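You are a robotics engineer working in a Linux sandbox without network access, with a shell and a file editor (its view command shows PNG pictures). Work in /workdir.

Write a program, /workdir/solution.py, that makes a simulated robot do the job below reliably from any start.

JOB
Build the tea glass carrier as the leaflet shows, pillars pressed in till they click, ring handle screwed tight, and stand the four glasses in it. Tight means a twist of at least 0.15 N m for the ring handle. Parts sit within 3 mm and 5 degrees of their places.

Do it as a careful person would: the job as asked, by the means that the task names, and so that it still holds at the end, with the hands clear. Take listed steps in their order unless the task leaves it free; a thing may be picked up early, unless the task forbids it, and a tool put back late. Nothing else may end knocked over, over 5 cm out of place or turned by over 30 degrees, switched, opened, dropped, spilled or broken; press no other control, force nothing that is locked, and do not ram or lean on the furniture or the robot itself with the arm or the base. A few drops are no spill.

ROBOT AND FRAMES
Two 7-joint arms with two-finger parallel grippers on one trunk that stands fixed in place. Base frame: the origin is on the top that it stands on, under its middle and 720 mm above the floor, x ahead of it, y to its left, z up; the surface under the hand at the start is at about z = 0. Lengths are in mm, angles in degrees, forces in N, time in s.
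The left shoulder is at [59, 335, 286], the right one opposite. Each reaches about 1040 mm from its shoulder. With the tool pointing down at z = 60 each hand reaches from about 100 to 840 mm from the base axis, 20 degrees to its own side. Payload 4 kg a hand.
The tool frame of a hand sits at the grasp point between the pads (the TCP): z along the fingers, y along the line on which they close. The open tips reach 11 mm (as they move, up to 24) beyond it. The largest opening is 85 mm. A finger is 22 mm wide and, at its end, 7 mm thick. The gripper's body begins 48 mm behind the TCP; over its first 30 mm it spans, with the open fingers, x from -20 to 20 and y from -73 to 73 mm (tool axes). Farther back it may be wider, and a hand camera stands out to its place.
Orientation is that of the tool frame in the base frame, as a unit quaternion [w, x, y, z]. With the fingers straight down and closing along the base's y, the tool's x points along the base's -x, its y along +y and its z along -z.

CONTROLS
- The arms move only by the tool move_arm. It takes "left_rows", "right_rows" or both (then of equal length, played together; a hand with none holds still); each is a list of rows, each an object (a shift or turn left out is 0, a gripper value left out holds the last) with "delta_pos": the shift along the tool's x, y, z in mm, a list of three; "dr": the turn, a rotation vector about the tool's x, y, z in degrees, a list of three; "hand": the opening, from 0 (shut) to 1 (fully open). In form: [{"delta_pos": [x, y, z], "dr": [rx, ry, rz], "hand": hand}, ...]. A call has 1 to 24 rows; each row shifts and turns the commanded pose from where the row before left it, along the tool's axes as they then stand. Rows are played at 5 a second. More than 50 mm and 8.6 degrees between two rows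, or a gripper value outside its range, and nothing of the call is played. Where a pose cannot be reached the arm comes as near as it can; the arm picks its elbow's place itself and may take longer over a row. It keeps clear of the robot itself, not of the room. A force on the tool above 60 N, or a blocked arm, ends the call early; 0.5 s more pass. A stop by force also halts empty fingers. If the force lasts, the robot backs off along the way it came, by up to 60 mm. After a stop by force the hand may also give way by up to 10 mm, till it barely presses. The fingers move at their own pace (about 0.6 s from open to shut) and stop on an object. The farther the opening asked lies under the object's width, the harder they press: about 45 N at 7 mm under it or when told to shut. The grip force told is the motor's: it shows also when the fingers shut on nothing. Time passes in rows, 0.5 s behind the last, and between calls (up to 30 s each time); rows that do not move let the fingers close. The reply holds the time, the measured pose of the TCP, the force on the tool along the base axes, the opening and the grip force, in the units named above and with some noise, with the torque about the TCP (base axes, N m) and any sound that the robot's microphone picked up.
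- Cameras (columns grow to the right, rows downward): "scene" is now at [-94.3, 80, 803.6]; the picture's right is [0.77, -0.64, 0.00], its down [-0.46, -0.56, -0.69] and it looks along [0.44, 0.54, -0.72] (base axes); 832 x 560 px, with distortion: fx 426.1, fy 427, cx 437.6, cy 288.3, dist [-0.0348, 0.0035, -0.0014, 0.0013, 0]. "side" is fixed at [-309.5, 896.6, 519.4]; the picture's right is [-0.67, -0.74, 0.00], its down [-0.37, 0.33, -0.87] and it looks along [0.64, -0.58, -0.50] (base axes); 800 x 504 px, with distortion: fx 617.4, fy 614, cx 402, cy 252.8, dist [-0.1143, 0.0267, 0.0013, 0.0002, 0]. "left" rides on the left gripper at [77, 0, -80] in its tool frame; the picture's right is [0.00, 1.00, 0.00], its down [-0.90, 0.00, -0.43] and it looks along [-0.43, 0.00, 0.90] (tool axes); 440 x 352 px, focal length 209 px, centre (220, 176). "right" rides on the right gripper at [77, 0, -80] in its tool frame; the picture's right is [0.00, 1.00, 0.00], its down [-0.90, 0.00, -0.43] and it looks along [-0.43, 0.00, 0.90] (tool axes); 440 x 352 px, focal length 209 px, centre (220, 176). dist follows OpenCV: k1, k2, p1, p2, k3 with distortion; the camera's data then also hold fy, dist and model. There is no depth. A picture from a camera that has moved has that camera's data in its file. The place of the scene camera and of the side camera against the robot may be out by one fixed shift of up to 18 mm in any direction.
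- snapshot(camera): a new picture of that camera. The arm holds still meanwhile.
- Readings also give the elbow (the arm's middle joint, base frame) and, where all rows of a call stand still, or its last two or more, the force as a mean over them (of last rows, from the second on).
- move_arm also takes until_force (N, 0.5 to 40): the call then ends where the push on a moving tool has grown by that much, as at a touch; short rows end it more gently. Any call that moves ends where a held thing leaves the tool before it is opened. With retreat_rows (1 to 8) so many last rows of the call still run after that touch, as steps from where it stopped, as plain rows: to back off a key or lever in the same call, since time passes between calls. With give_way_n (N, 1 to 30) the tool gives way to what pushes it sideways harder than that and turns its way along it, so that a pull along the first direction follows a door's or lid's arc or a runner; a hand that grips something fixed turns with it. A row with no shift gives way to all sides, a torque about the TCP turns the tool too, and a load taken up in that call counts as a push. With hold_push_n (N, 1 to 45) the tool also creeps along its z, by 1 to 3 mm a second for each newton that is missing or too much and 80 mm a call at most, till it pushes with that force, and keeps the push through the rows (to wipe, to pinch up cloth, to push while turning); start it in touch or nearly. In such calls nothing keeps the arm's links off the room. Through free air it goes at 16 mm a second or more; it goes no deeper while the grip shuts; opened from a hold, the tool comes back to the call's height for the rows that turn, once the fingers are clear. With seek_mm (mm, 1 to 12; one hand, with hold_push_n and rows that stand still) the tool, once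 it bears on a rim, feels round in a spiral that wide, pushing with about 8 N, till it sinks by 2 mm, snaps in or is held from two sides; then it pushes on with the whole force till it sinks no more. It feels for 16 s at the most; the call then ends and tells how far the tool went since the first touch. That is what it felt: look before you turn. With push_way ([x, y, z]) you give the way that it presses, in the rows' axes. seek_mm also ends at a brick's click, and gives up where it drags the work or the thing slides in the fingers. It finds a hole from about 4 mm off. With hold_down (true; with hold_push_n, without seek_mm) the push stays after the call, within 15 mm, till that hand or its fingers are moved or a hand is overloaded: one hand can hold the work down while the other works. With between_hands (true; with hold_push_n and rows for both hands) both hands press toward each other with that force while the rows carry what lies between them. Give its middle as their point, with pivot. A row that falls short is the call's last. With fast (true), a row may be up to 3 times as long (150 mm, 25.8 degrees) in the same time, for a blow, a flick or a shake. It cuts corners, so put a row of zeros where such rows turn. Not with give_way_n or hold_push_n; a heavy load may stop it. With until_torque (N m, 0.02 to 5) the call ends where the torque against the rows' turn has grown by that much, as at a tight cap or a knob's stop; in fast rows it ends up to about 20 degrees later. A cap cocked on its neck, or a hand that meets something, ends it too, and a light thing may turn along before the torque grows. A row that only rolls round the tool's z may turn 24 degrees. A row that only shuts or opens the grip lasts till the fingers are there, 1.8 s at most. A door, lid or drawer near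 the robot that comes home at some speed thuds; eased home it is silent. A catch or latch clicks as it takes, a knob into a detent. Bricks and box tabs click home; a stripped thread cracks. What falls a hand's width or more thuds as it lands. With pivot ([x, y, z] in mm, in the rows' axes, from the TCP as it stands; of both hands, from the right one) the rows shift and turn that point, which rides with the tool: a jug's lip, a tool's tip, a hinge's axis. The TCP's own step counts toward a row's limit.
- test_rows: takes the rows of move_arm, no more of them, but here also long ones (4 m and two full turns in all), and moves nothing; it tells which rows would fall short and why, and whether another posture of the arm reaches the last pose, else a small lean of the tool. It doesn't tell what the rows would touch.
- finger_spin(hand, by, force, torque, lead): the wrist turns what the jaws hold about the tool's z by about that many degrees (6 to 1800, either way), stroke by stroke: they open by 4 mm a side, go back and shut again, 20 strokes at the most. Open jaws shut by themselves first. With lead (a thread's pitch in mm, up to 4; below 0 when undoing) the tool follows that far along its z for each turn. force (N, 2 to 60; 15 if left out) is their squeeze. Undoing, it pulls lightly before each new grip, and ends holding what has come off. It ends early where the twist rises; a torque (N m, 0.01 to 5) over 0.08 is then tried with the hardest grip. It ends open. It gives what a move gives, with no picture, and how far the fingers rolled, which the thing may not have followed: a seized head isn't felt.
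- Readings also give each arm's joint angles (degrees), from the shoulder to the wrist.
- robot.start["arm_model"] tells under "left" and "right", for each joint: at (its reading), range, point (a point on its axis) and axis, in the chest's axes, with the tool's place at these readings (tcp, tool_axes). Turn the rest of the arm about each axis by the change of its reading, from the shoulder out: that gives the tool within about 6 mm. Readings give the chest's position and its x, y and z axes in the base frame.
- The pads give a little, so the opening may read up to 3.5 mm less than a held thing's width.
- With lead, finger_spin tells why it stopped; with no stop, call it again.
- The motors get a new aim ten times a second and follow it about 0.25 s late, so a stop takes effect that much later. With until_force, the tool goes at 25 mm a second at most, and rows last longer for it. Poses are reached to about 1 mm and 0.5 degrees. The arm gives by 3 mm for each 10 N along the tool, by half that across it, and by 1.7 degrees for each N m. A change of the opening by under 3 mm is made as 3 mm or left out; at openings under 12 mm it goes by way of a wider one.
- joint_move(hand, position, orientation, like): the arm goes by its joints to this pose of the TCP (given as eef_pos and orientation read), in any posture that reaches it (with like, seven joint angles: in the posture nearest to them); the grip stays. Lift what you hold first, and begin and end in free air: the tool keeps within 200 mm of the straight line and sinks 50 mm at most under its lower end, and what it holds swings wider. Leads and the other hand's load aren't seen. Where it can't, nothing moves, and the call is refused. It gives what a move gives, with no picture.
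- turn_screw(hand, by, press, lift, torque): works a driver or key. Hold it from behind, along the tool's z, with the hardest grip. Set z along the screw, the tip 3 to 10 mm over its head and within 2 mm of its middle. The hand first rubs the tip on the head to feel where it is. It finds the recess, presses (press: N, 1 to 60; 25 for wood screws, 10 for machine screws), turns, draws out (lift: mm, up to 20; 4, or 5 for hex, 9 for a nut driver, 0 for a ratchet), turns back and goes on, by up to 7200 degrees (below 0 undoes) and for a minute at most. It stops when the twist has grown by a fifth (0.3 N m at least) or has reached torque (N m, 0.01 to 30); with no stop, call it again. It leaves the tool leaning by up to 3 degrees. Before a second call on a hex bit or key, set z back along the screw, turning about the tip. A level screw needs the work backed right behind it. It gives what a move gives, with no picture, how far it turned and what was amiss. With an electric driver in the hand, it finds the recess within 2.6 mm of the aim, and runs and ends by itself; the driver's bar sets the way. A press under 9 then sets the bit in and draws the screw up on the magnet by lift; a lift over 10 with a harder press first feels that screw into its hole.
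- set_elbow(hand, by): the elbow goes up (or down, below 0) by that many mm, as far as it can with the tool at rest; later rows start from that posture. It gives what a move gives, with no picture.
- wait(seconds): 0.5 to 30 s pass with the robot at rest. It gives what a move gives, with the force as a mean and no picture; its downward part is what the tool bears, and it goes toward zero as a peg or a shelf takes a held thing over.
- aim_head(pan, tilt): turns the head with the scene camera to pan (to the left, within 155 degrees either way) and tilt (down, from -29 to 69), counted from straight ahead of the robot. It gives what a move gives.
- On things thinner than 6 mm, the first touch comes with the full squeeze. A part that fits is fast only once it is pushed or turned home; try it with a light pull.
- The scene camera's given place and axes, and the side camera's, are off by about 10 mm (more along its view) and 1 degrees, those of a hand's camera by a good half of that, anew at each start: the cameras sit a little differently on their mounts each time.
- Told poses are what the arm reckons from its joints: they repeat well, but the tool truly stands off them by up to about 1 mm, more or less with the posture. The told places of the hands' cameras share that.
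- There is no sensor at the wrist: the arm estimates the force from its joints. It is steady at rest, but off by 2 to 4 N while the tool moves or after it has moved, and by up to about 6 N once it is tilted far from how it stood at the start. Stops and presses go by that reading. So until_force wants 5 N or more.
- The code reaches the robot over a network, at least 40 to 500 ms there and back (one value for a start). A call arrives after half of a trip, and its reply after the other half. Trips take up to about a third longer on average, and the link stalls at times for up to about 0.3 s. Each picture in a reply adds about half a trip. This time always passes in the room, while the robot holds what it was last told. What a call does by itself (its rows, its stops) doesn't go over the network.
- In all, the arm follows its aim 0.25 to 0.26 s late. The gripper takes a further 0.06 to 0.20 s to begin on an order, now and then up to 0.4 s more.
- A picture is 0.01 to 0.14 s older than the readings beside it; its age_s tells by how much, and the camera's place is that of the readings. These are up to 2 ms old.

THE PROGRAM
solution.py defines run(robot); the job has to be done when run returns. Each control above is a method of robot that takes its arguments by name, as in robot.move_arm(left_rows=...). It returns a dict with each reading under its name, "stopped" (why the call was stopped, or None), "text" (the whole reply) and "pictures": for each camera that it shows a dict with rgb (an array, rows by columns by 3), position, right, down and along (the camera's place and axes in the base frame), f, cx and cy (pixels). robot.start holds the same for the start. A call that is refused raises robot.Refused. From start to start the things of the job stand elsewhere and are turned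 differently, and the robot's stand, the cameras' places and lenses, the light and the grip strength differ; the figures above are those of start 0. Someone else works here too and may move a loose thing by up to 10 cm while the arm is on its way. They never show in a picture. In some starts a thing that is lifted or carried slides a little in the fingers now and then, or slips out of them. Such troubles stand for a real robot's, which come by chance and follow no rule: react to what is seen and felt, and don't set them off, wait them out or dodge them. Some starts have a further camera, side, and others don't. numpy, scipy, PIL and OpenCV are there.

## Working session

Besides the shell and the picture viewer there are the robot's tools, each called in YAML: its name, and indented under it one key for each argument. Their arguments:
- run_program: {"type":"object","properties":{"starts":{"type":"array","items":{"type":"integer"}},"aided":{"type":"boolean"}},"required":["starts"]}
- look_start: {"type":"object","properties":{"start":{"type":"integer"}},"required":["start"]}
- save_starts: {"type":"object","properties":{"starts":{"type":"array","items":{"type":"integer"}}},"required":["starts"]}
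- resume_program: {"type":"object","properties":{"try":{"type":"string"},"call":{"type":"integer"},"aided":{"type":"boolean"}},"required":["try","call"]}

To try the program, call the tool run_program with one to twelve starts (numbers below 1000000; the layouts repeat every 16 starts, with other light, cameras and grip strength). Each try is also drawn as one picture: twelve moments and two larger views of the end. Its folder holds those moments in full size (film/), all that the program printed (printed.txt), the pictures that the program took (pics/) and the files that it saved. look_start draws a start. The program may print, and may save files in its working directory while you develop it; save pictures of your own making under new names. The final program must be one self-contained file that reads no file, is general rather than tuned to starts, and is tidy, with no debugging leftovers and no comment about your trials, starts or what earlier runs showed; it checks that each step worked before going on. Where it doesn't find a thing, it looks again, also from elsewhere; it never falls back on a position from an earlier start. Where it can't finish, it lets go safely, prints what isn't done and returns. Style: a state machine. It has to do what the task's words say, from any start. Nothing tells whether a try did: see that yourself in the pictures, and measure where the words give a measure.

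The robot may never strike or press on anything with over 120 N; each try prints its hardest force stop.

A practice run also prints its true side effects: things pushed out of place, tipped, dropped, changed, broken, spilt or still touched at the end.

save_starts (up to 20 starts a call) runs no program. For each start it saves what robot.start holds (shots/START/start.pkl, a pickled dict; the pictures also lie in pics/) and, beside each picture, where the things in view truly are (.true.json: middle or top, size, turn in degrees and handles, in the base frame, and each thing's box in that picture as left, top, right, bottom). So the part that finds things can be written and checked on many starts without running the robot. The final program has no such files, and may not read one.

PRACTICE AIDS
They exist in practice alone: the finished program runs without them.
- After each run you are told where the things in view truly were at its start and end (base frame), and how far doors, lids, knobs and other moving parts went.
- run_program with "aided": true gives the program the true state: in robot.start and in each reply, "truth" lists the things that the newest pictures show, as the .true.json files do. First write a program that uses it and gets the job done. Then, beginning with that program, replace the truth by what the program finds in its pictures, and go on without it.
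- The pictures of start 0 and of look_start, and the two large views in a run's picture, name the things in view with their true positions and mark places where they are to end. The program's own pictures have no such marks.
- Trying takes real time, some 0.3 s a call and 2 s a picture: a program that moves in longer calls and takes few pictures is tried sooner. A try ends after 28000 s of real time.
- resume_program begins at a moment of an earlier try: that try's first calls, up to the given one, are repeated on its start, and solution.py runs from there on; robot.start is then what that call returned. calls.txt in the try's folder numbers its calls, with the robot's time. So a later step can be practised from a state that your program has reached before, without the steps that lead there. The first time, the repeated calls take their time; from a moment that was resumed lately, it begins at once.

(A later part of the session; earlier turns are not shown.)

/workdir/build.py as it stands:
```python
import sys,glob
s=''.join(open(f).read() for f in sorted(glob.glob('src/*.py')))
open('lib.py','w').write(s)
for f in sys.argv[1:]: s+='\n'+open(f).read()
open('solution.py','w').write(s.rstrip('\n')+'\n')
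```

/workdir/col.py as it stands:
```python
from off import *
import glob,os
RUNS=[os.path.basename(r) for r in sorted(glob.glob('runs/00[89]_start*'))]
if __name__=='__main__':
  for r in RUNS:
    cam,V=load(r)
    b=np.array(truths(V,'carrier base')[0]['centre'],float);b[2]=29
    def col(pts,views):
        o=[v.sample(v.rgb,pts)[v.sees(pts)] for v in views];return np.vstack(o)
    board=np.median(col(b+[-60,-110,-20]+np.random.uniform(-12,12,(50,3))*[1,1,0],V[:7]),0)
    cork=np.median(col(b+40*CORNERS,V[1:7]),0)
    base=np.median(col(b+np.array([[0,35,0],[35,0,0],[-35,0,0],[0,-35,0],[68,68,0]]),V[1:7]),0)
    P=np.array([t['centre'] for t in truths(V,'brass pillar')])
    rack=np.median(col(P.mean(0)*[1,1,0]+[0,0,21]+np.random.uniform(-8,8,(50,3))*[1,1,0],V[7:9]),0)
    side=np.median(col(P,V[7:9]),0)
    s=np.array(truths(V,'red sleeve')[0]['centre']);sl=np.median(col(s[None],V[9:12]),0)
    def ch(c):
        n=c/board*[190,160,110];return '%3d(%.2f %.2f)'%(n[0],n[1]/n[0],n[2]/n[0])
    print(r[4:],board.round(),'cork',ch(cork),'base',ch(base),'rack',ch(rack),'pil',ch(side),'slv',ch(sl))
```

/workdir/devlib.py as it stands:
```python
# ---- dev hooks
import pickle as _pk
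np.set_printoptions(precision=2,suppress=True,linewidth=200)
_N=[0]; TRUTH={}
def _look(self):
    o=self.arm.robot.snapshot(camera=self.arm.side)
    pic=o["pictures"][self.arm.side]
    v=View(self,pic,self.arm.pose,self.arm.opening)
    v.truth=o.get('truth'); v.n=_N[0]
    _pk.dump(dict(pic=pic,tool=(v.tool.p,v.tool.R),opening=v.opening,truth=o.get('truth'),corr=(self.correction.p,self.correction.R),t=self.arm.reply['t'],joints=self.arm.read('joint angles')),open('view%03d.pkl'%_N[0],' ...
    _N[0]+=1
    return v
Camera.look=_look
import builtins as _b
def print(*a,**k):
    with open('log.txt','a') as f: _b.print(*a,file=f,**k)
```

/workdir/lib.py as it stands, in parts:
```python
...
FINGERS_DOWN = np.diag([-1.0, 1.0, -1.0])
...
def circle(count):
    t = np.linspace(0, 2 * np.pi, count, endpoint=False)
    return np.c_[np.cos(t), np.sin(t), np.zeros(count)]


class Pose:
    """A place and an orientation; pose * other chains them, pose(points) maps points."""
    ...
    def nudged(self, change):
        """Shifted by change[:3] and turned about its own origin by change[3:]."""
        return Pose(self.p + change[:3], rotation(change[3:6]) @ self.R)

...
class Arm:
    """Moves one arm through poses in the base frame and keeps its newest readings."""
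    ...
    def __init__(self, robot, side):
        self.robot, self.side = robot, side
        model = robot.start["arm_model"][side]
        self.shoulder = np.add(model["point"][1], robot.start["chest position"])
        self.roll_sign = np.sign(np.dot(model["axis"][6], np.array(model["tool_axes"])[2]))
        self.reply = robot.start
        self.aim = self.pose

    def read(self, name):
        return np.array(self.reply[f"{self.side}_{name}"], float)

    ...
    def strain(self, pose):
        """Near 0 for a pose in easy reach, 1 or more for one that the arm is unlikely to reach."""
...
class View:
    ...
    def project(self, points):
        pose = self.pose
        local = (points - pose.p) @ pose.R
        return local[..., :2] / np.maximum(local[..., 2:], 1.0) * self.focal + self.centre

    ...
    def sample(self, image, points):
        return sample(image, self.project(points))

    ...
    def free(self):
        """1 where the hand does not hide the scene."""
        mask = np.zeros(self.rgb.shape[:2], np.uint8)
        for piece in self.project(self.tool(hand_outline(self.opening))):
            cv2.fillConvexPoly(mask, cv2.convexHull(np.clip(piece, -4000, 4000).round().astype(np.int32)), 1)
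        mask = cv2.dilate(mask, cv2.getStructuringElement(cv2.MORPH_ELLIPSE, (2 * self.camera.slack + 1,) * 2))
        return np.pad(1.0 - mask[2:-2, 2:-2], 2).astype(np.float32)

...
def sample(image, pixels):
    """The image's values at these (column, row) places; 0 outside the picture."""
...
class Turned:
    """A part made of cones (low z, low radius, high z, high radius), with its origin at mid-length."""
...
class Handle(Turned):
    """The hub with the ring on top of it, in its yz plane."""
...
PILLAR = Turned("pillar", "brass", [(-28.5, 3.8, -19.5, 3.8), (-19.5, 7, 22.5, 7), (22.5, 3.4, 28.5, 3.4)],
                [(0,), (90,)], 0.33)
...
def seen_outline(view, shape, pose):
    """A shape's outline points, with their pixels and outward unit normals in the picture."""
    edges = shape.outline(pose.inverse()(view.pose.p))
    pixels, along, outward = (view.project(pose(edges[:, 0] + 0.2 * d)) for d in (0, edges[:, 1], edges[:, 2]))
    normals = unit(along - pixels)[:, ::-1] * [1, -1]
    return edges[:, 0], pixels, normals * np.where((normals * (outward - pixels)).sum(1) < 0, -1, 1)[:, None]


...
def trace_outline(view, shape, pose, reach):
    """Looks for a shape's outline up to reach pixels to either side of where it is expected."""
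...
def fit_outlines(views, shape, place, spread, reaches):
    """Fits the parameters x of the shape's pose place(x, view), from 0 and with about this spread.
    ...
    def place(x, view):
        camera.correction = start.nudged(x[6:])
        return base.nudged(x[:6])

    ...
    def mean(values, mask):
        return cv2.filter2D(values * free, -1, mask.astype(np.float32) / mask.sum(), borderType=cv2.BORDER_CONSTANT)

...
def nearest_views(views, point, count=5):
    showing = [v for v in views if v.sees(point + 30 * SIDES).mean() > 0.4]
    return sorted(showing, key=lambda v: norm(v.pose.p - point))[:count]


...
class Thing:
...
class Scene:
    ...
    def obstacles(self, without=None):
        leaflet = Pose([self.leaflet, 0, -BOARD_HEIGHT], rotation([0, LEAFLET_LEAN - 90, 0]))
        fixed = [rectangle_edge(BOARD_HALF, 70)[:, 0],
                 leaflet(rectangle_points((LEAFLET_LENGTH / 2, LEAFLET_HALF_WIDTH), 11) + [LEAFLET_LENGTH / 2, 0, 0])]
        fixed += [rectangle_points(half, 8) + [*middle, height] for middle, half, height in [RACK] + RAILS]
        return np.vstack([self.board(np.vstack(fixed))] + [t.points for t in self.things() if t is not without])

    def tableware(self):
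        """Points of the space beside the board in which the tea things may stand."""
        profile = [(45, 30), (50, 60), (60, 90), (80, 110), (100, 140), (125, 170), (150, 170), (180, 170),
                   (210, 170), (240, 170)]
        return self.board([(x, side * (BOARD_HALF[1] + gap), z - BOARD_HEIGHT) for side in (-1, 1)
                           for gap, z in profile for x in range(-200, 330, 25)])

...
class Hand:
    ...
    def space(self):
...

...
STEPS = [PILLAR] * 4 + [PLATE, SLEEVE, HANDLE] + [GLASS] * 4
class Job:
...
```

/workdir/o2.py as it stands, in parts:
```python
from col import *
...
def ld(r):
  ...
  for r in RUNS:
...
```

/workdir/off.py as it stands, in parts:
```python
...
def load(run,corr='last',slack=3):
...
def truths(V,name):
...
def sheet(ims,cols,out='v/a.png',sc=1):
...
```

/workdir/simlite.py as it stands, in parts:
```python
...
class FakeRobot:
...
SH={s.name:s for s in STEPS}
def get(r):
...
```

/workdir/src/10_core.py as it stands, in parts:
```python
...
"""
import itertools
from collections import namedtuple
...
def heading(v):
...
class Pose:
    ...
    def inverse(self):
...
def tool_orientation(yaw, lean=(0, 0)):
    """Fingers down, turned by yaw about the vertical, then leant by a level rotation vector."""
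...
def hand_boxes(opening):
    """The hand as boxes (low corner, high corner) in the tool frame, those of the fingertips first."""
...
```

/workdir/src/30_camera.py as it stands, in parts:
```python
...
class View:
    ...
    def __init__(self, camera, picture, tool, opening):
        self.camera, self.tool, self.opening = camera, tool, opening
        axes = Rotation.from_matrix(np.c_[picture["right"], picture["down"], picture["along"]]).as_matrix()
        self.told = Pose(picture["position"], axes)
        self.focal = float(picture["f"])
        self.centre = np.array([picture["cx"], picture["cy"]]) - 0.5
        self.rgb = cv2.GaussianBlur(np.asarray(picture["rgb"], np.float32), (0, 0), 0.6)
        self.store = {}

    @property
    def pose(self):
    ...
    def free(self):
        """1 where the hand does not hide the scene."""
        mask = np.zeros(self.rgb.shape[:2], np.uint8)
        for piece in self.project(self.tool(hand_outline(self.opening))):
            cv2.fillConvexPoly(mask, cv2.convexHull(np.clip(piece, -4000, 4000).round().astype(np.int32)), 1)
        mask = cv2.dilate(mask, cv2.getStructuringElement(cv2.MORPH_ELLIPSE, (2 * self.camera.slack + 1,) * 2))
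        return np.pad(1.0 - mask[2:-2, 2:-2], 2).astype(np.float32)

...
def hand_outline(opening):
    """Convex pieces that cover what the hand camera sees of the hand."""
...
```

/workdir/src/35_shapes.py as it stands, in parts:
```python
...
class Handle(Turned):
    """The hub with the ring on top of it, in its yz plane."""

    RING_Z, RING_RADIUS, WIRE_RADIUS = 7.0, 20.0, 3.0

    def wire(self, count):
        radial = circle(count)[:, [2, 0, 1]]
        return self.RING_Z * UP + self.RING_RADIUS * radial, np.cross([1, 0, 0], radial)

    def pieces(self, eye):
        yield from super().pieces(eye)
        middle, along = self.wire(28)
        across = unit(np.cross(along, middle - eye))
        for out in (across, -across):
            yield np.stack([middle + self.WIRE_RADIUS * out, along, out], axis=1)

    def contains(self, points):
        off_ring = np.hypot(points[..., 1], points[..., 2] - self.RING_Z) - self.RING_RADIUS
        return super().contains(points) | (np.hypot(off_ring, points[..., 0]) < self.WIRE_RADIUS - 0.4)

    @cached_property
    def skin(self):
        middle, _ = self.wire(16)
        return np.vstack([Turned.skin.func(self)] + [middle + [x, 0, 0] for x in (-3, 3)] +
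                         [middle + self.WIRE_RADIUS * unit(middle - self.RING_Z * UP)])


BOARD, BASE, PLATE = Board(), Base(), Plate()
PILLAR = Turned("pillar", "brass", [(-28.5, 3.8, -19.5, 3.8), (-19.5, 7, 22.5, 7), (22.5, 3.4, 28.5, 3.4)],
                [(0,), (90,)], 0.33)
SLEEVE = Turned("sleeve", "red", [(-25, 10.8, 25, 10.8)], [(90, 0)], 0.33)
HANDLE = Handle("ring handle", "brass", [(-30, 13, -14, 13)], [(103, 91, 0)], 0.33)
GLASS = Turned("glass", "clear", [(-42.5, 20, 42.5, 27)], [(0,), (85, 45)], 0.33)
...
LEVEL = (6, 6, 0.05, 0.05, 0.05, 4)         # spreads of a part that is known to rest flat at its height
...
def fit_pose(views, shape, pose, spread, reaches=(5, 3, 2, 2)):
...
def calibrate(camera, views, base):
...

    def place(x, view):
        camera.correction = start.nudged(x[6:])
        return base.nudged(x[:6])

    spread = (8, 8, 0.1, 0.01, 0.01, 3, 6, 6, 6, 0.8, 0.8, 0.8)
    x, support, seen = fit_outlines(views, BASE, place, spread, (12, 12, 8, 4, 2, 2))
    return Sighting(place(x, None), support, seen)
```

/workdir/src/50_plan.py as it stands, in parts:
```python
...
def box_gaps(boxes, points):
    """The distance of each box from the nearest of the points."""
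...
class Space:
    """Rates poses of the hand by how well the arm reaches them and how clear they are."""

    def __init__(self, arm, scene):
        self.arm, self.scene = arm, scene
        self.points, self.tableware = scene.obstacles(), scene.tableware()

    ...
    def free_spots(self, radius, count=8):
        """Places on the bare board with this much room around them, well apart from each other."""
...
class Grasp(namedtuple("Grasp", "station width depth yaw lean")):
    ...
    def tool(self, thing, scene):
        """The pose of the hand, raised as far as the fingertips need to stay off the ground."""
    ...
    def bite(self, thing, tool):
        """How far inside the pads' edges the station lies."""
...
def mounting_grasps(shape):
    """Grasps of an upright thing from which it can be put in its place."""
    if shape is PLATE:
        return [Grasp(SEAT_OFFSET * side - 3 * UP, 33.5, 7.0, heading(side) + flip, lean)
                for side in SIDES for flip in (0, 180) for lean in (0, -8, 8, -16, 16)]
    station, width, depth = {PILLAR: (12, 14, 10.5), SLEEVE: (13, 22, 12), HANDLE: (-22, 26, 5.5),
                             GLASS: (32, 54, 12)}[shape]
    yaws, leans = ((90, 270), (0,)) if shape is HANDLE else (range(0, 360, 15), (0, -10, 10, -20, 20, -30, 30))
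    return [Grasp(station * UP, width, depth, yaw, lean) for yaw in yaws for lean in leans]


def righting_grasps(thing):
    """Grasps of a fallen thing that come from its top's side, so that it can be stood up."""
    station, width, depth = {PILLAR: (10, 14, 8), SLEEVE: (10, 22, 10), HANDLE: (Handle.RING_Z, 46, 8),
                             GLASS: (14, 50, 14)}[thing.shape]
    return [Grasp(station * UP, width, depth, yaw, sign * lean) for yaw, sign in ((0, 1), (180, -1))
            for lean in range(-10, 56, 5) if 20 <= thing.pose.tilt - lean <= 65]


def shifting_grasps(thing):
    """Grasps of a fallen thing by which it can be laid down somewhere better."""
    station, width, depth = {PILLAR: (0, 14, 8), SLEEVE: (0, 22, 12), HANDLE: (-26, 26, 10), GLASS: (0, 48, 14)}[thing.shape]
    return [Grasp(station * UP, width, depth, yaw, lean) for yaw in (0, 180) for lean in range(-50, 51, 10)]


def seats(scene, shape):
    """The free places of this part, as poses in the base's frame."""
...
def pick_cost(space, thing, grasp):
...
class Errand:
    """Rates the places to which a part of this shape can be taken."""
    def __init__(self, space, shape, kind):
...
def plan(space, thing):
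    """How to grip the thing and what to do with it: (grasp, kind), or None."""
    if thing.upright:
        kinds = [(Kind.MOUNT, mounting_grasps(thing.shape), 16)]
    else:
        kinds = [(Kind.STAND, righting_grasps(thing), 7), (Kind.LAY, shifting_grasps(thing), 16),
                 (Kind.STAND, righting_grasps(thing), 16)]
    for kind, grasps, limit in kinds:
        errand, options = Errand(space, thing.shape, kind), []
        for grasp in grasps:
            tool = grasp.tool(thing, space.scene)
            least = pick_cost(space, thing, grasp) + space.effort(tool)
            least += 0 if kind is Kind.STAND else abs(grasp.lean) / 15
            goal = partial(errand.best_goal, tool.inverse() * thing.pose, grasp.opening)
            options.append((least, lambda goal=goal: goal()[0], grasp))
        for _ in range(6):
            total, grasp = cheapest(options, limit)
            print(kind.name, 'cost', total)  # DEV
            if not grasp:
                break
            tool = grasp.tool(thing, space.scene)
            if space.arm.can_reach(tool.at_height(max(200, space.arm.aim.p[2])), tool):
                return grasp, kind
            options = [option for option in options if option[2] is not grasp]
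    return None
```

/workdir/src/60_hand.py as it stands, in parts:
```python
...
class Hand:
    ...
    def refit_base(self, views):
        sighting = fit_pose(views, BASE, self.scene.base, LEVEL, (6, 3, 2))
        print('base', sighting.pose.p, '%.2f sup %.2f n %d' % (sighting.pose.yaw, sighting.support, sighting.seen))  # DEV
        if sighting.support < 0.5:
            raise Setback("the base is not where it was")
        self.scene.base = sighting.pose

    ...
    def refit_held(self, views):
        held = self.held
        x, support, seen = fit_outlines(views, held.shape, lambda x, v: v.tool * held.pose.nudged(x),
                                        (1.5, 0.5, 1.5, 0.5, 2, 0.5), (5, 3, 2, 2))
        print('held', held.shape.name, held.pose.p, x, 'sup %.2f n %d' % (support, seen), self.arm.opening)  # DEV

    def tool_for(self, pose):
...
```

run_program:
  starts: [20]
  aided: true

```text
start 20: the program ran to its end; ended at 300 s after 169 calls; force stops 0; side effects: carrier plate is still touched; picture: runs/010_start20/film.png
truly, at the start (base frame, mm): teal hole plate middle [249.0, 225.0, 22.0], turned -90.0 degrees; red sleeve middle [373.0, 64.0, 34.0], turned -109.0 degrees; tea glass middle [193.0, 396.0, 52.0], turned 175.0 degrees; tea glass middle [299.0, 380.0, 52.0], turned -90.0 degrees; tea glass middle [401.0, 363.0, 52.0], turned 48.0 degrees; tea glass middle [549.0, 370.0, 43.0], turned -139.0 degrees; brass pillar middle [217.0, 107.0, 41.0], turned -90.0 degrees; brass pillar middle [217.0, 52.0, 41.0], turned -90.0 degrees; brass pillar middle [272.0, 107.0, 41.0], turned -90.0 degrees; brass pillar middle [272.0, 52.0, 41.0], turned -90.0 degrees; ring handle middle [490.0, 56.0, 18.0], turned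 -35.0 degrees; mug middle [383.0, 575.0, 124.0], turned -128.0 degrees; tea cup middle [473.0, 581.0, 116.0], turned -97.0 degrees; tea cup middle [547.0, 573.0, 116.0], turned -92.0 degrees; mug middle [314.0, 582.0, 124.0], turned -114.0 degrees; serving tray middle [450.0, 650.0, 100.0], turned -90.0 degrees
truly, at the end (base frame, mm): teal hole plate middle [430.0, 225.0, 188.0], turned -90.0 degrees; red sleeve middle [373.0, 64.0, 34.0], turned -109.0 degrees; tea glass middle [193.0, 396.0, 52.0], turned 175.0 degrees; tea glass middle [299.0, 380.0, 52.0], turned -90.0 degrees; tea glass middle [401.0, 363.0, 52.0], turned 48.0 degrees; tea glass middle [549.0, 370.0, 43.0], turned -139.0 degrees; brass pillar middle [365.0, 225.0, 49.0], turned -90.0 degrees; brass pillar middle [493.0, 225.0, 49.0], turned -45.0 degrees; brass pillar middle [429.0, 161.0, 49.0], turned -75.0 degrees; brass pillar middle [429.0, 289.0, 49.0], turned 30.0 degrees; ring handle middle [490.0, 56.0, 18.0], turned -35.0 degrees; carrier base middle [429.0, 225.0, 73.0], turned -90.0 degrees; glass carrier leaflet middle [665.0, 225.0, 133.0], turned -90.0 degrees; pale parts board middle [342.0, 225.0, 11.0], turned -90.0 degrees; sugar bowl lid middle [550.0, -75.0, 76.0], turned -90.0 degrees; sugar bowl middle [550.0, -75.0, 33.0], turned -90.0 degrees
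```

```bash
cd /workdir; cut -c1-200 runs/010_start20/log.txt | grep -v '^plan\|cost'
```

```text
== make_room 0.0
== find_board 0.0
[428.43 223.57  29.05] 0.9906015037593985 [341.46 223.33   9.  ] 226.0
== survey 32.4
plate [248.27 223.5   25.01] 0 1.0
pillar [270.76 105.09  40.5 ] 0 0.58
pillar [216.29 105.26  40.5 ] 0 0.53
pillar [216.36  50.    40.5 ] 0 0.53
pillar [271.35  49.63  40.5 ] 0 0.46
sleeve [372.67  62.07  34.  ] 0 0.58
ring handle [490.24  54.04  17.7 ] 104 0.6
glass [400.27 362.32  51.5 ] 0 0.69
glass [298.81 379.69  51.5 ] 0 0.69
glass [192.45 394.63  51.51] 0 0.51
glass [547.81 368.56  44.48] 43 0.52
== choose 74.5
== fetch 74.5
refit pillar [271.4  105.24  40.5 ] d [ 0.64  0.14 -0.  ] tilt 0.0 sup 0.95 n 21 score 0.75
refit pillar [271.61 106.09  40.5 ] d [0.2  0.85 0.  ] tilt 0.0 sup 0.82 n 51 score 0.76
gripped 14.1 40.3 [0.  2.4 0.2] [ 0.09 -0.09 -0.5 ]
== mount 130.4
goal [428.63 159.57  48.55] 15
base [428.15 223.58  29.05] 0.16 sup 0.89 n 103
base [428.13 223.56  29.05] 0.18 sup 0.88 n 182
held pillar [-0.09  0.   25.5 ] [ 0.66 -0.13  1.02  0.05 -2.03  0.  ] sup 0.72 n 43 14.1
lower [-0.12 -0.36  1.26] [-1.8  1.9  0.5] stopped in row 4 (left hand): the force on the tool changed by as much as was asked; the commanded pose now lies on the row's line, as far along as the tool 
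press [428.7 159.6  70.7] None [': snap']
== choose 149.5
== fetch 149.5
refit pillar [215.89 106.24  40.5 ] d [-0.4   0.97 -0.  ] tilt 0.0 sup 1.00 n 23 score 0.77
refit pillar [216.22 106.21  40.5 ] d [ 0.33 -0.03  0.  ] tilt 0.0 sup 0.85 n 53 score 0.70
gripped 14.1 38.7 [-1.1  2.   1. ] [0.28 0.19 0.1 ]
== mount 168.9
goal [364.13 223.37  48.55] 0
base [428.27 223.78  29.05] 0.13 sup 0.75 n 114
base [428.21 223.7   29.04] 0.17 sup 0.74 n 202
held pillar [ 0.4 -0.  26.1] [ 0.6  -0.05  0.95  0.17 -1.35  0.  ] sup 0.80 n 44 14.1
lower [0.46 0.25 1.36] [-1.7  1.   1.4] stopped in row 4 (left hand): the force on the tool changed by as much as was asked; the commanded pose now lies on the row's line, as far along as the tool got
press [365.1 224.4  69.8] None [': snap']
== choose 188.0
== fetch 188.0
refit pillar [216.05  50.54  40.5 ] d [-0.31  0.54 -0.  ] tilt 0.0 sup 1.00 n 21 score 0.76
refit pillar [216.3   50.97  40.5 ] d [0.25 0.43 0.  ] tilt 0.0 sup 0.90 n 52 score 0.76
gripped 14.1 39.5 [-0.9 -0.2 -0.7] [ 0.2  -0.27  0.4 ]
== mount 211.2
goal [492.21 223.89  48.54] 45
base [428.32 223.09  29.04] 0.10 sup 0.86 n 149
base [428.13 222.96  29.03] 0.10 sup 0.83 n 287
held pillar [ 0.09 -0.   26.4 ] [ 0.36 -0.03  0.85  0.08 -1.88  0.  ] sup 0.71 n 45 14.1
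lower [ 0.43 -0.01  0.88] [-1.   0.7  1.3] stopped in row 4 (left hand): the force on the tool changed by as much as was asked; the commanded pose now lies on the row's line, as far along as the tool 
press [493.  223.8  71.4] None [': snap']
== choose 231.6
== fetch 231.6
refit pillar [270.94  50.45  40.5 ] d [-0.41  0.82 -0.  ] tilt 0.0 sup 1.00 n 21 score 0.75
refit pillar [271.18  50.44  40.5 ] d [ 0.24 -0.01  0.  ] tilt 0.0 sup 0.98 n 51 score 0.76
gripped 14.1 39.8 [-1.3  0.5  0.6] [ 0.52 -0.04  0.3 ]
== mount 250.9
goal [428.02 286.96  48.53] 120
base [428.63 223.38  29.03] 0.09 sup 0.79 n 144
base [428.7  223.55  29.03] 0.07 sup 0.81 n 279
held pillar [ 0.47 -0.   26.3 ] [-0.25  0.41  0.69 -0.02 -2.35 -0.  ] sup 0.76 n 45 14.1
lower [ 0.23 -0.2   1.37] [0.9 0.4 0.1] stopped in row 4 (left hand): the force on the tool changed by as much as was asked; the commanded pose now lies on the row's line, as far along as the tool got
press [429.1 287.4  70.9] None [': snap']
== choose 271.8
== fetch 271.8
refit plate [248.35 223.91  25.02] d [0.08 0.41 0.01] tilt 0.0 sup 0.91 n 160 score 0.79
refit plate [248.39 223.88  25.02] d [ 0.04 -0.02  0.  ] tilt 0.0 sup 0.86 n 312 score 0.77
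gripped 33.2 39.3 [ 0.1 -1.1  1.9] [-0.15 -0.51  0.15]
== mount 295.5
goal [428.71 223.55  77.03] 0
base [427.95 223.25  29.03] 0.20 sup 0.42 n 152
Setback: the base is not where it was.
```

```bash
cd /workdir && cat >> off.py <<'E'
def overlay(v,shape,pose,sc=3,im=None,col=(255,0,255)):
    if im is None: im=cv2.resize(v.raw,None,fx=sc,fy=sc,interpolation=cv2.INTER_CUBIC)
    pts,px,n=seen_outline(v,shape,pose);ok=sample(v.free(),px)>.99
    for u,o in zip(px,ok): cv2.circle(im,tuple(np.round((u+.5)*sc-.5).astype(int)),1,col if o else (0,128,255),-1)
    return im
E
python3 - <<'E'
s=open('devlib.py').read()
s=s.replace("t=self.arm.reply['t'],","t=self.arm.reply['t'],gain=self.gain,")
open('devlib.py','w').write(s)
s=open('off.py').read()
s=s.replace("    V=[]\n","    cam.gain=ds[-1].get('gain',np.array([1.18,1.08,1.03],np.float32))\n    V=[]\n")
open('off.py','w').write(s)
from off import *
cam,V=load('010_start20');print(len(V))
v=V[20];a=overlay(v,PILLAR,v.tool*Pose([0,0,25.5],FINGERS_DOWN),4)[500:1200,530:1230]
sheet([cv2.resize(V[19].raw,(700,560)),a,cv2.resize(V[-1].raw,(700,560)),cv2.resize(V[-2].raw,(700,560))],2)
E
```

```text
36
```

View /workdir/v/a.png

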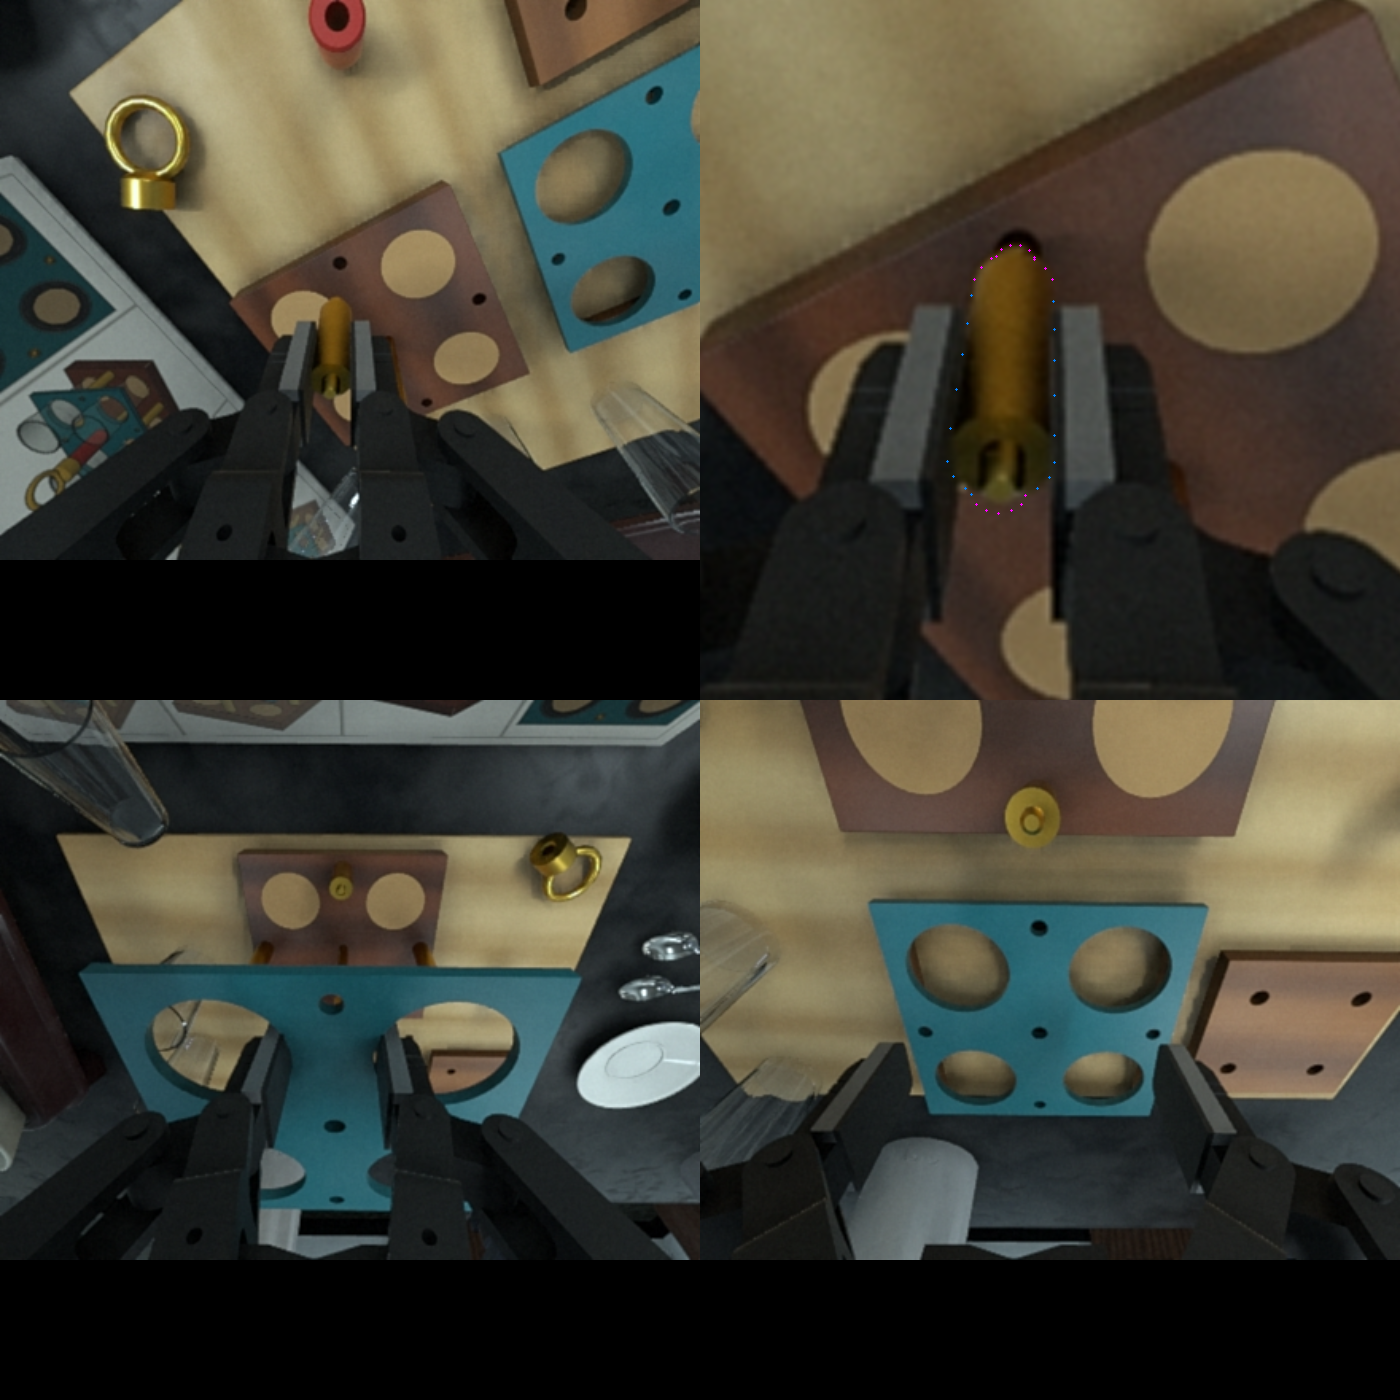

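```bash
cd /workdir && cat > geo.py <<'E'
from o2 import *
import lib
def resid(views,shape,place,spread):
    x,sup,seen=fit_outlines(views,shape,place,spread,(3,2,2))
    c=0;n=0
    for v in views:
        t=trace_outline(v,shape,place(x,v),3);m=((v.project(place(x,v)(t.points))-t.pixels)*t.normals).sum(1)
        c+=np.log(1+(m/.5)**2).sum()+2.5*(t.expected-len(m));n+=t.expected
    return c/max(n,1)+0.03*((x/spread)**2).sum(),x
def scan(make,p,steps,cases,rounds=3):
    def f(p): return np.mean([resid(v,make(p),pl,np.array(sp))[0] for v,pl,sp in cases])
    best=f(p);print('start',best)
    for r in range(rounds):
        for k,s in enumerate(steps):
            for d in (s,-s):
                while True:
                    q=list(p);q[k]+=d/(1+r*.5);c=f(q)
                    if c<best-1e-3: best,p=c,q
                    else: break
        print(round(best,3),np.round(p,2))
    return p
if __name__=='__main__':
    cam,V=load('010_start20')
    cases=[]
    for k,(x,z) in zip((19,23,27,31),((-.09,25.5),(.4,26.1),(.09,26.4),(.47,26.3))):
        cases.append((V[k:k+2],lambda d,v,x=x,z=z:v.tool*Pose([x,0,z],FINGERS_DOWN).nudged(d),(.5,.5,.4,.3,.4,.1)))
    mk=lambda p:Turned('pillar','brass',[(-28.5,p[0],-26.5,p[1]),(-26.5,p[1],p[2],p[1]),(p[2],p[3],p[4],p[3]),(p[4],p[5],p[7]-2,p[5]),(p[7]-2,p[5],p[7],p[6])],[(0,)],0)
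    p=scan(mk,[2.8,3.9,-19.5,7,22.5,3,2,28.5],[.4,.3,.5,.2,.5,.3,.4,.5],cases)
    for v,pl,sp in cases: print(resid(v,mk(p),pl,np.array((1.5,.5,1.5,.5,2,.5)))[1])
    cases=[]
    for r in RUNS:
        cam,V=ld(r);T=truths(V,'ring handle')[0];f=Scene(Pose([342,225,9]),500,Pose([0,0,0]))
        th=[t for t in pickle.load(open(f'scene_{r}.pkl','rb'))[3] if t[0]=='ring handle'][0];P=Pose(th[1],th[2])
        cases.append((nearest_views(V,P.p,4),lambda d,v,P=P:P.nudged(d),(4,4,4,8,8,8)))
    def mk(p):
        h=Handle('h','brass',[(p[0],p[1],p[2],p[1])],[(0,)],0);h.RING_RADIUS,h.WIRE_RADIUS=p[3:5];return h
    p=scan(mk,[-30,13,-14,20,3],[.5,.3,.5,.3,.3],cases,2)
    for (v,pl,sp),r in zip(cases,RUNS):
        P=pl(resid(v,mk(p),pl,np.array(sp))[1],None);T=truths(v,'ring handle')[0];print(P.p-T['centre'],round(P.tilt),T['tilt'])
E
python3 geo.py
```

```text
start 0.941979583500207
0.589 [  3.2   4.5 -19.    7.   22.    3.    1.2  28.5]
0.589 [  3.2   4.5 -19.    7.   22.    3.    1.2  28.5]
0.589 [  3.2   4.5 -19.    7.   22.    3.    1.2  28.5]
[ 0.09 -0.11  0.17 -0.04 -0.03 -0.  ]
[ 0.25 -0.04  0.14  0.25  0.69 -0.  ]
[ 0.03 -0.05  0.13 -0.01 -0.16 -0.  ]
[-0.61  0.41 -0.26 -0.01 -0.43 -0.  ]
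start 1.440497380959093
0.893 [-29.   12.4 -13.5  18.8   3.3]
0.879 [-29.33  12.2  -13.5   18.8    3.5 ]
[0.79 0.03 0.99] 102 103
[-0.76 -1.05 -0.03] 103 103
[ 0.04  1.2  -0.39] 90 91
[ 0.77 -1.25 -0.12] 89 91
[-0.7  -0.28  0.15] 103 103
[-0.22 -1.35  0.1 ] 102 103
[0.41 1.22 0.08] 97 99
[0.04 1.   0.69] 104 105
[-0.    0.37  0.26] 91 91
[ 0.93 -0.56 -0.21] 111 111
```

```bash
cd /workdir && python3 - <<'E'
s=open('src/35_shapes.py').read()
s=s.replace('''[(-28.5, 3.8, -19.5, 3.8), (-19.5, 7, 22.5, 7), (22.5, 3.4, 28.5, 3.4)],
                [(0,), (90,)]''','''[(-28.5, 3, -26.5, 4.3), (-26.5, 4.3, -19, 4.3), (-19, 7, 22, 7),
                                    (22, 3, 26.5, 3), (26.5, 3, 28.5, 1.3)], [(0,), (90,)]''')
s=s.replace("[(-30, 13, -14, 13)]","[(-29.5, 12.5, -13.5, 12.5)]").replace("= 7.0, 20.0, 3.0","= 7.0, 19.0, 3.5").replace("for x in (-3, 3)]","for x in (-3.5, 3.5)]")
open('src/35_shapes.py','w').write(s)
s=open('src/30_camera.py').read()
s=s.replace('''        self.store = {}
''','''        self.hiders = list(hand_outline(opening))
        self.store = {}

    def past(self, held):
        """The same view, in which a held thing hides what lies behind it."""
        view = copy.copy(self)
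        view.hiders, view.store = self.hiders + [held.points], {}
        return view
''').replace('''        for piece in self.project(self.tool(hand_outline(self.opening))):
            cv2.fillConvexPoly(mask, cv2.convexHull(np.clip(piece, -4000, 4000).round().astype(np.int32)), 1)''','''        for piece in self.hiders:
            pixels = np.clip(self.project(self.tool(piece)), -4000, 4000).round().astype(np.int32)
            cv2.fillConvexPoly(mask, cv2.convexHull(pixels), 1)''')
open('src/30_camera.py','w').write(s)
s=open('src/10_core.py').read()
s=s.replace("import itertools","import copy\nimport itertools")
open('src/10_core.py','w').write(s)
s=open('src/60_hand.py').read()
s=s.replace('''        sighting = fit_pose(views, BASE, self.scene.base, LEVEL, (6, 3, 2))
''','''        """Measures the carrier's place again, by the plate once that is on."""
        scene = self.scene
        mark = next((t for t in scene.mounted if t.shape is PLATE), Thing(BASE, Pose()))
        views = [v.past(self.held) for v in views] if self.held else views
        sighting = fit_pose(views, mark.shape, scene.base * mark.pose, LEVEL, (6, 3, 2))
''').replace("self.scene.base = sighting.pose","scene.base = sighting.pose * mark.pose.inverse()")
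s=s.replace('''        x, support, seen = fit_outlines(views, held.shape, lambda x, v: v.tool * held.pose.nudged(x),
                                        (1.5, 0.5, 1.5, 0.5, 2, 0.5), (5, 3, 2, 2))
        print('held', held.shape.name, held.pose.p, x, 'sup %.2f n %d' % (support, seen), self.arm.opening)  # DEV
''','''
        def place(x, view):
            return view.tool * held.pose.nudged(x)

        firm = fit_outlines(views, held.shape, place, (0.5, 0.3, 0.4, 0.3, 0.5, 0.3), (3, 2, 2))
        slid = fit_outlines(views, held.shape, place, (4, 0.5, 4, 0.5, 6, 0.5), (12, 8, 5, 3, 2, 2))
        print('held', held.shape.name, held.pose.p, firm[0], '%.2f' % firm[1], slid[0], '%.2f n %d' % slid[1:], self.arm.opening)  # DEV
        held.pose = held.pose.nudged(slid[0] if slid[1] > firm[1] + 0.1 else firm[0])
''')
open('src/60_hand.py','w').write(s)
s=open('src/50_plan.py').read()
s=s.replace("HANDLE: (-22, 26, 5.5)","HANDLE: (-21.5, 25, 5.5)").replace("HANDLE: (Handle.RING_Z, 46, 8)","HANDLE: (Handle.RING_Z, 45, 8)").replace("HANDLE: (-26, 26, 10)","HANDLE: (-26, 25, 10)")
open('src/50_plan.py','w').write(s)
E
python3 build.py; rm scene_008_start16.pkl; cat > o6.py <<'E'
from simlite import *
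r='008_start16';sc=get(r);arm=Arm(FakeRobot(0),'left');arm.aim=Pose([400,225,200],tool_orientation(170))
for sh in STEPS[:6]:
    th=[t for t in sc.loose if t.shape is sh][0];sc.loose.remove(th);sc.mounted.append(Thing(sh,seats(sc,sh)[0]))
th=[t for t in sc.loose if t.shape is HANDLE][0];sp=Space(arm,sc);print(th.pose.p,th.pose.tilt,heading(th.pose.axis))
for g in shifting_grasps(th)[::2]+righting_grasps(th):
    t=g.tool(th,sc);print(g.width,g.yaw,g.lean,'%.1f %.1f %.1f'%(arm.strain(t),g.bite(th,t),pick_cost(sp,th,g)),box_gaps(hand_boxes(g.opening),t.inverse()(sp.points)).round().astype(int))
E
python3 o6.py
```

```text
[397.82 286.99  18.98] 102.72810853279505 -136.65229702250946
25 0 -50 0.0 9.5 100.0 [13 13 13  1 25  0 25  0  0  0  0 21 25  0  0]
25 0 -30 0.0 10.0 100.0 [11 11 13  5 25  2 25  0  0  3 15 25 25  0 19]
25 0 -10 0.0 10.0 100.0 [11 11 13  7 25  2 25  0  5 19 25 25 25 20 25]
25 0 10 0.3 10.0 100.0 [11 11 12  9 25  2 25  0  9 22 25 25 25 25 25]
25 0 30 0.4 10.0 2.3 [12 12 11 10 23 10 25  7 13 23 25 25 25 25 25]
25 0 50 0.6 9.5 1.5 [13 12 10 10 15 15 24 17 23 25 25 25 25 25 25]
25 180 -40 0.7 9.5 1.9 [12 12 11 11 14 20 11 25 16 25 25 25 25 19 25]
25 180 -20 0.1 10.0 100.0 [11 11  9 11  3 25  1 25 10 22 25 25 25 25 25]
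25 180 0 0.0 10.0 100.0 [11 11  8 12  2 25  0 25  9 23 25 25 25 25 25]
25 180 20 0.2 10.0 100.0 [10 10  6 13  1 25  0 25  0 12 25 25 16 25 25]
25 180 40 0.4 9.5 100.0 [12 12  5 13  3 25  0 25  0  0  1 25  0 25 25]
45 0 40 0.7 4.7 1.2 [13 13 16 16 25 25 25 25 25 25 25 25 25 25 25]
45 0 45 0.7 4.3 1.7 [13 13 16 16 25 25 25 25 25 25 25 25 25 25 25]
45 0 50 0.5 4.6 1.3 [13 13 16 15 25 25 25 25 25 25 25 25 23 25 25]
45 0 55 0.3 4.5 2.0 [13 13 15 15 25 25 25 23 22 25 25 25 15 25 25]
45 180 -40 0.7 4.7 1.9 [13 13 16 16 25 25 25 25 25 25 25 25 25 23 25]
45 180 -45 0.7 4.3 3.3 [13 13 16 16 25 25 25 25 25 25 25 25 25 12 25]
45 180 -50 0.5 4.6 5.1 [13 13 15 16 25 25 25 25 25 25 25 25 25  4 25]
45 180 -55 0.3 4.5 100.4 [13 13 15 15 25 25 23 25 22 25 25 25 25  0 25]
```

```bash
cd /workdir && python3 - <<'E'
s=open('src/50_plan.py').read()
s=s.replace('''    def __init__(self, arm, scene):
        self.arm, self.scene = arm, scene
        self.points, self.tableware = scene.obstacles(), scene.tableware()''','''    def __init__(self, arm, scene, without=None):
        self.arm, self.scene = arm, scene
        self.points, self.tableware = scene.obstacles(without), scene.tableware()''')
s=s.replace("errand, options = Errand(space, thing.shape, kind), []","errand, options = Errand(Space(space.arm, space.scene, thing), thing.shape, kind), []")
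open('src/50_plan.py','w').write(s)
s=open('o6.py').read()
s=s[:s.index('for g in shifting')]+'''
for spc in (sp,Space(arm,sc,th)): print(np.array(spc.free_spots(24.5))[:,:2].round().tolist())
print(plan(sp,th),LOG)
'''
open('o6.py','w').write(s)
E
python3 build.py; python3 o6.py
```

```text
[397.82 286.99  18.98] 102.72810853279505 -136.65229702250946
[[488.0, 233.0], [220.0, 579.0], [488.0, 281.0], [465.0, 614.0], [197.0, 424.0], [302.0, 424.0], [244.0, 424.0], [453.0, 555.0]]
[[430.0, 233.0], [477.0, 245.0], [384.0, 233.0], [430.0, 281.0], [384.0, 281.0], [220.0, 579.0], [465.0, 614.0], [488.0, 293.0]]
(Grasp(station=array([0., 0., 7.]), width=45, depth=8, yaw=0, lean=55), <Kind.STAND: 'stand it on its foot'>) [('STAND', 'cost', np.float64(2.88299973522571))]
```

```bash
cd /workdir && head -5 runs/010_start20/calls.txt | cut -c1-150; tail -12 runs/010_start20/calls.txt | cut -c1-150; awk '{print $2}' runs/010_start20/calls.txt | sort | uniq -c
```

```text
1 3.3 s move_arm
2 9.1 s move_arm
3 10.7 s move_arm
4 11.1 s snapshot
5 15.6 s move_arm
158 282.6 s move_arm
159 283.9 s move_arm
160 285.2 s move_arm
161 286.6 s move_arm
162 288.2 s move_arm
163 289.5 s move_arm
164 290.9 s move_arm
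165 292.2 s move_arm
166 293.7 s move_arm
167 295.5 s move_arm
168 299.5 s move_arm
169 299.9 s snapshot
      1 10.7
      1 105.6
      1 109.1
      1 109.6
      1 11.1
      1 110.5
      1 113.0
      1 113.5
      1 115.5
      1 116.9
      1 118.3
      1 119.6
      1 121.0
      1 123.2
      1 124.5
      1 125.8
      1 127.2
      1 128.7
      1 130.4
      1 133.4
      1 133.9
      1 135.7
      1 136.1
      1 137.7
      1 139.0
      1 140.4
      1 142.3
      1 145.5
      1 147.7
      1 149.5
      1 149.9
      1 15.6
      1 152.3
      1 152.7
      1 153.6
      1 156.0
      1 156.4
      1 158.0
      1 159.3
      1 16.1
      1 160.7
      1 162.0
      1 163.4
      1 165.5
      1 167.1
      1 168.9
      1 172.2
      1 172.7
      1 174.4
      1 174.8
      1 176.4
      1 177.8
      1 179.1
      1 181.1
      1 184.2
      1 186.2
      1 188.0
      1 188.4
      1 19.4
      1 19.9
      1 191.0
      1 191.4
      1 192.3
      1 195.1
      1 195.6
      1 197.7
      1 199.0
      1 200.4
      1 201.7
      1 203.1
      1 205.2
      1 206.6
      1 207.9
      1 209.5
      1 211.2
      1 215.4
      1 215.8
      1 217.6
      1 218.1
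      1 219.7
      1 22.4
      1 22.9
      1 221.0
      1 222.4
      1 224.3
      1 227.4
      1 229.8
      1 231.6
      1 232.1
      1 234.8
      1 235.3
      1 236.2
      1 238.9
      1 239.4
      1 241.5
      1 242.8
      1 244.2
      1 245.5
      1 247.7
      1 249.2
      1 25.4
      1 25.8
      1 250.9
      1 256.1
      1 256.6
      1 258.5
      1 258.9
      1 260.5
      1 261.9
      1 263.2
      1 265.2
      1 268.3
      1 270.1
      1 271.8
      1 272.3
      1 274.7
      1 275.1
      1 275.8
      1 279.2
      1 279.6
      1 28.4
      1 28.8
      1 281.2
      1 282.6
      1 283.9
      1 285.2
      1 286.6
      1 288.2
      1 289.5
      1 290.9
      1 292.2
      1 293.7
      1 295.5
      1 299.5
      1 299.9
      1 3.3
      1 32.4
      1 32.8
      1 34.1
      1 36.6
      1 37.0
      1 37.8
      1 40.7
      1 41.1
      1 41.8
      1 44.2
      1 44.6
      1 45.3
      1 48.4
      1 48.8
      1 49.5
      1 52.0
      1 52.5
      1 53.2
      1 58.1
      1 58.6
      1 59.3
      1 61.6
      1 62.1
      1 62.8
      1 66.3
      1 66.7
      1 67.4
      1 70.4
      1 70.8
      1 71.7
      1 74.5
      1 74.9
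      1 9.1
```

```bash
cd /workdir && cat >> devlib.py <<'E'
_choose=Job.choose
def _dump(self):
    P=lambda p:(p.p.tolist(),p.R.tolist());sc=self.scene
    d=dict(t=self.arm.reply['t'],corr=P(self.camera.correction),gain=self.camera.gain.tolist(),board=P(sc.board),leaflet=sc.leaflet,base=P(sc.base),
           loose=[(t.shape.name,P(t.pose)) for t in sc.loose],mounted=[(t.shape.name,P(t.pose)) for t in sc.mounted],model=self.robot.start.get('arm_model'))
    open('state%02d.txt'%len(sc.mounted),'w').write(repr(d))
    return _choose(self)
_dump.__name__='choose';Job.choose=_dump
E
cat > mkresume.py <<'E'
import sys,subprocess
run,n=sys.argv[1],int(sys.argv[2])
txt=open(f'runs/{run}/state{n:02d}.txt').read();t=eval(txt)['t']
call=[l.split()[0] for l in open(f'runs/{run}/calls.txt') if abs(float(l.split()[1])-t)<0.06][0]
open('t_resume.py','w').write('_S='+txt+'''
def run(robot):
    robot.start.setdefault('arm_model',_S['model'])
    job=Job(robot);SH={s.name:s for s in STEPS}
    job.camera.correction=Pose(*_S['corr']);job.camera.gain=np.array(_S['gain'],np.float32);job.camera.slack=3
    sc=job.scene=Scene(Pose(*_S['board']),_S['leaflet'],Pose(*_S['base']))
    sc.loose=[Thing(SH[n],Pose(*p)) for n,p in _S['loose']];sc.mounted=[Thing(SH[n],Pose(*p)) for n,p in _S['mounted']]
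    job.hand=Hand(job.arm,job.camera,sc)
    job.run(job.choose)
''')
subprocess.run(['python3','build.py','devlib.py','t_resume.py']+sys.argv[3:]);print('call',call)
E
python3 - <<'E'
from simlite import *
cam,V=load('010_start20');sc=get('009_start20');P=lambda p:(p.p.tolist(),p.R.tolist())
for k in range(4):
    sc.loose.remove([t for t in sc.loose if t.shape is PILLAR][0]);sc.mounted.append(Thing(PILLAR,seats(sc,PILLAR)[0]))
d=dict(t=271.8,corr=P(cam.correction),gain=cam.gain.tolist(),board=P(sc.board),leaflet=sc.leaflet,base=P(sc.base),loose=[(t.shape.name,P(t.pose)) for t in sc.loose],mounted=[(t.shape.name,P(t.pose)) for t in sc.mounted],model=pickle.load(open('shots/4/start.pkl','rb'))['arm_model'])
open('runs/010_start20/state04.txt','w').write(repr(d))
E
python3 mkresume.py 010_start20 4
```

```text
call 150
```

resume_program:
  try: "010_start20"
  call: 150
  aided: true

```text
start 20: the program ran to its end; ended at 488 s after 130 calls; force stops 0; side effects: carrier handle is still touched; picture: runs/011_start20/film.png
truly, at the start (base frame, mm): teal hole plate middle [249.0, 225.0, 22.0], turned -90.0 degrees; red sleeve middle [373.0, 64.0, 34.0], turned -109.0 degrees; tea glass middle [193.0, 396.0, 52.0], turned 175.0 degrees; tea glass middle [299.0, 380.0, 52.0], turned -90.0 degrees; tea glass middle [401.0, 363.0, 52.0], turned 48.0 degrees; tea glass middle [549.0, 370.0, 43.0], turned -139.0 degrees; brass pillar middle [217.0, 107.0, 41.0], turned -90.0 degrees; brass pillar middle [217.0, 52.0, 41.0], turned -90.0 degrees; brass pillar middle [272.0, 107.0, 41.0], turned -90.0 degrees; brass pillar middle [272.0, 52.0, 41.0], turned -90.0 degrees; ring handle middle [490.0, 56.0, 18.0], turned -35.0 degrees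; mug middle [383.0, 575.0, 124.0], turned -128.0 degrees; tea cup middle [473.0, 581.0, 116.0], turned -97.0 degrees; tea cup middle [547.0, 573.0, 116.0], turned -92.0 degrees; mug middle [314.0, 582.0, 124.0], turned -114.0 degrees; serving tray middle [450.0, 650.0, 100.0], turned -90.0 degrees
truly, at the end (base frame, mm): teal hole plate middle [428.0, 225.0, 74.0], turned -90.0 degrees; red sleeve middle [429.0, 226.0, 102.0], turned -76.0 degrees; tea glass middle [193.0, 396.0, 52.0], turned 175.0 degrees; tea glass middle [299.0, 380.0, 52.0], turned -90.0 degrees; tea glass middle [401.0, 363.0, 52.0], turned 48.0 degrees; tea glass middle [549.0, 370.0, 43.0], turned -139.0 degrees; brass pillar middle [364.0, 226.0, 49.0], turned -90.0 degrees; brass pillar middle [492.0, 225.0, 49.0], turned -45.0 degrees; brass pillar middle [428.0, 161.0, 49.0], turned -75.0 degrees; brass pillar middle [429.0, 289.0, 49.0], turned 30.0 degrees; ring handle middle [428.0, 225.0, 160.0], turned 120.0 degrees; carrier base middle [428.0, 225.0, 73.0], turned -90.0 degrees; pale parts board middle [342.0, 225.0, 11.0], turned -90.0 degrees; glass carrier leaflet middle [665.0, 225.0, 133.0], turned -90.0 degrees; sugar bowl lid middle [550.0, -75.0, 76.0], turned -90.0 degrees; teaspoon middle [420.0, -110.0, 7.0], turned 86.0 degrees
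```

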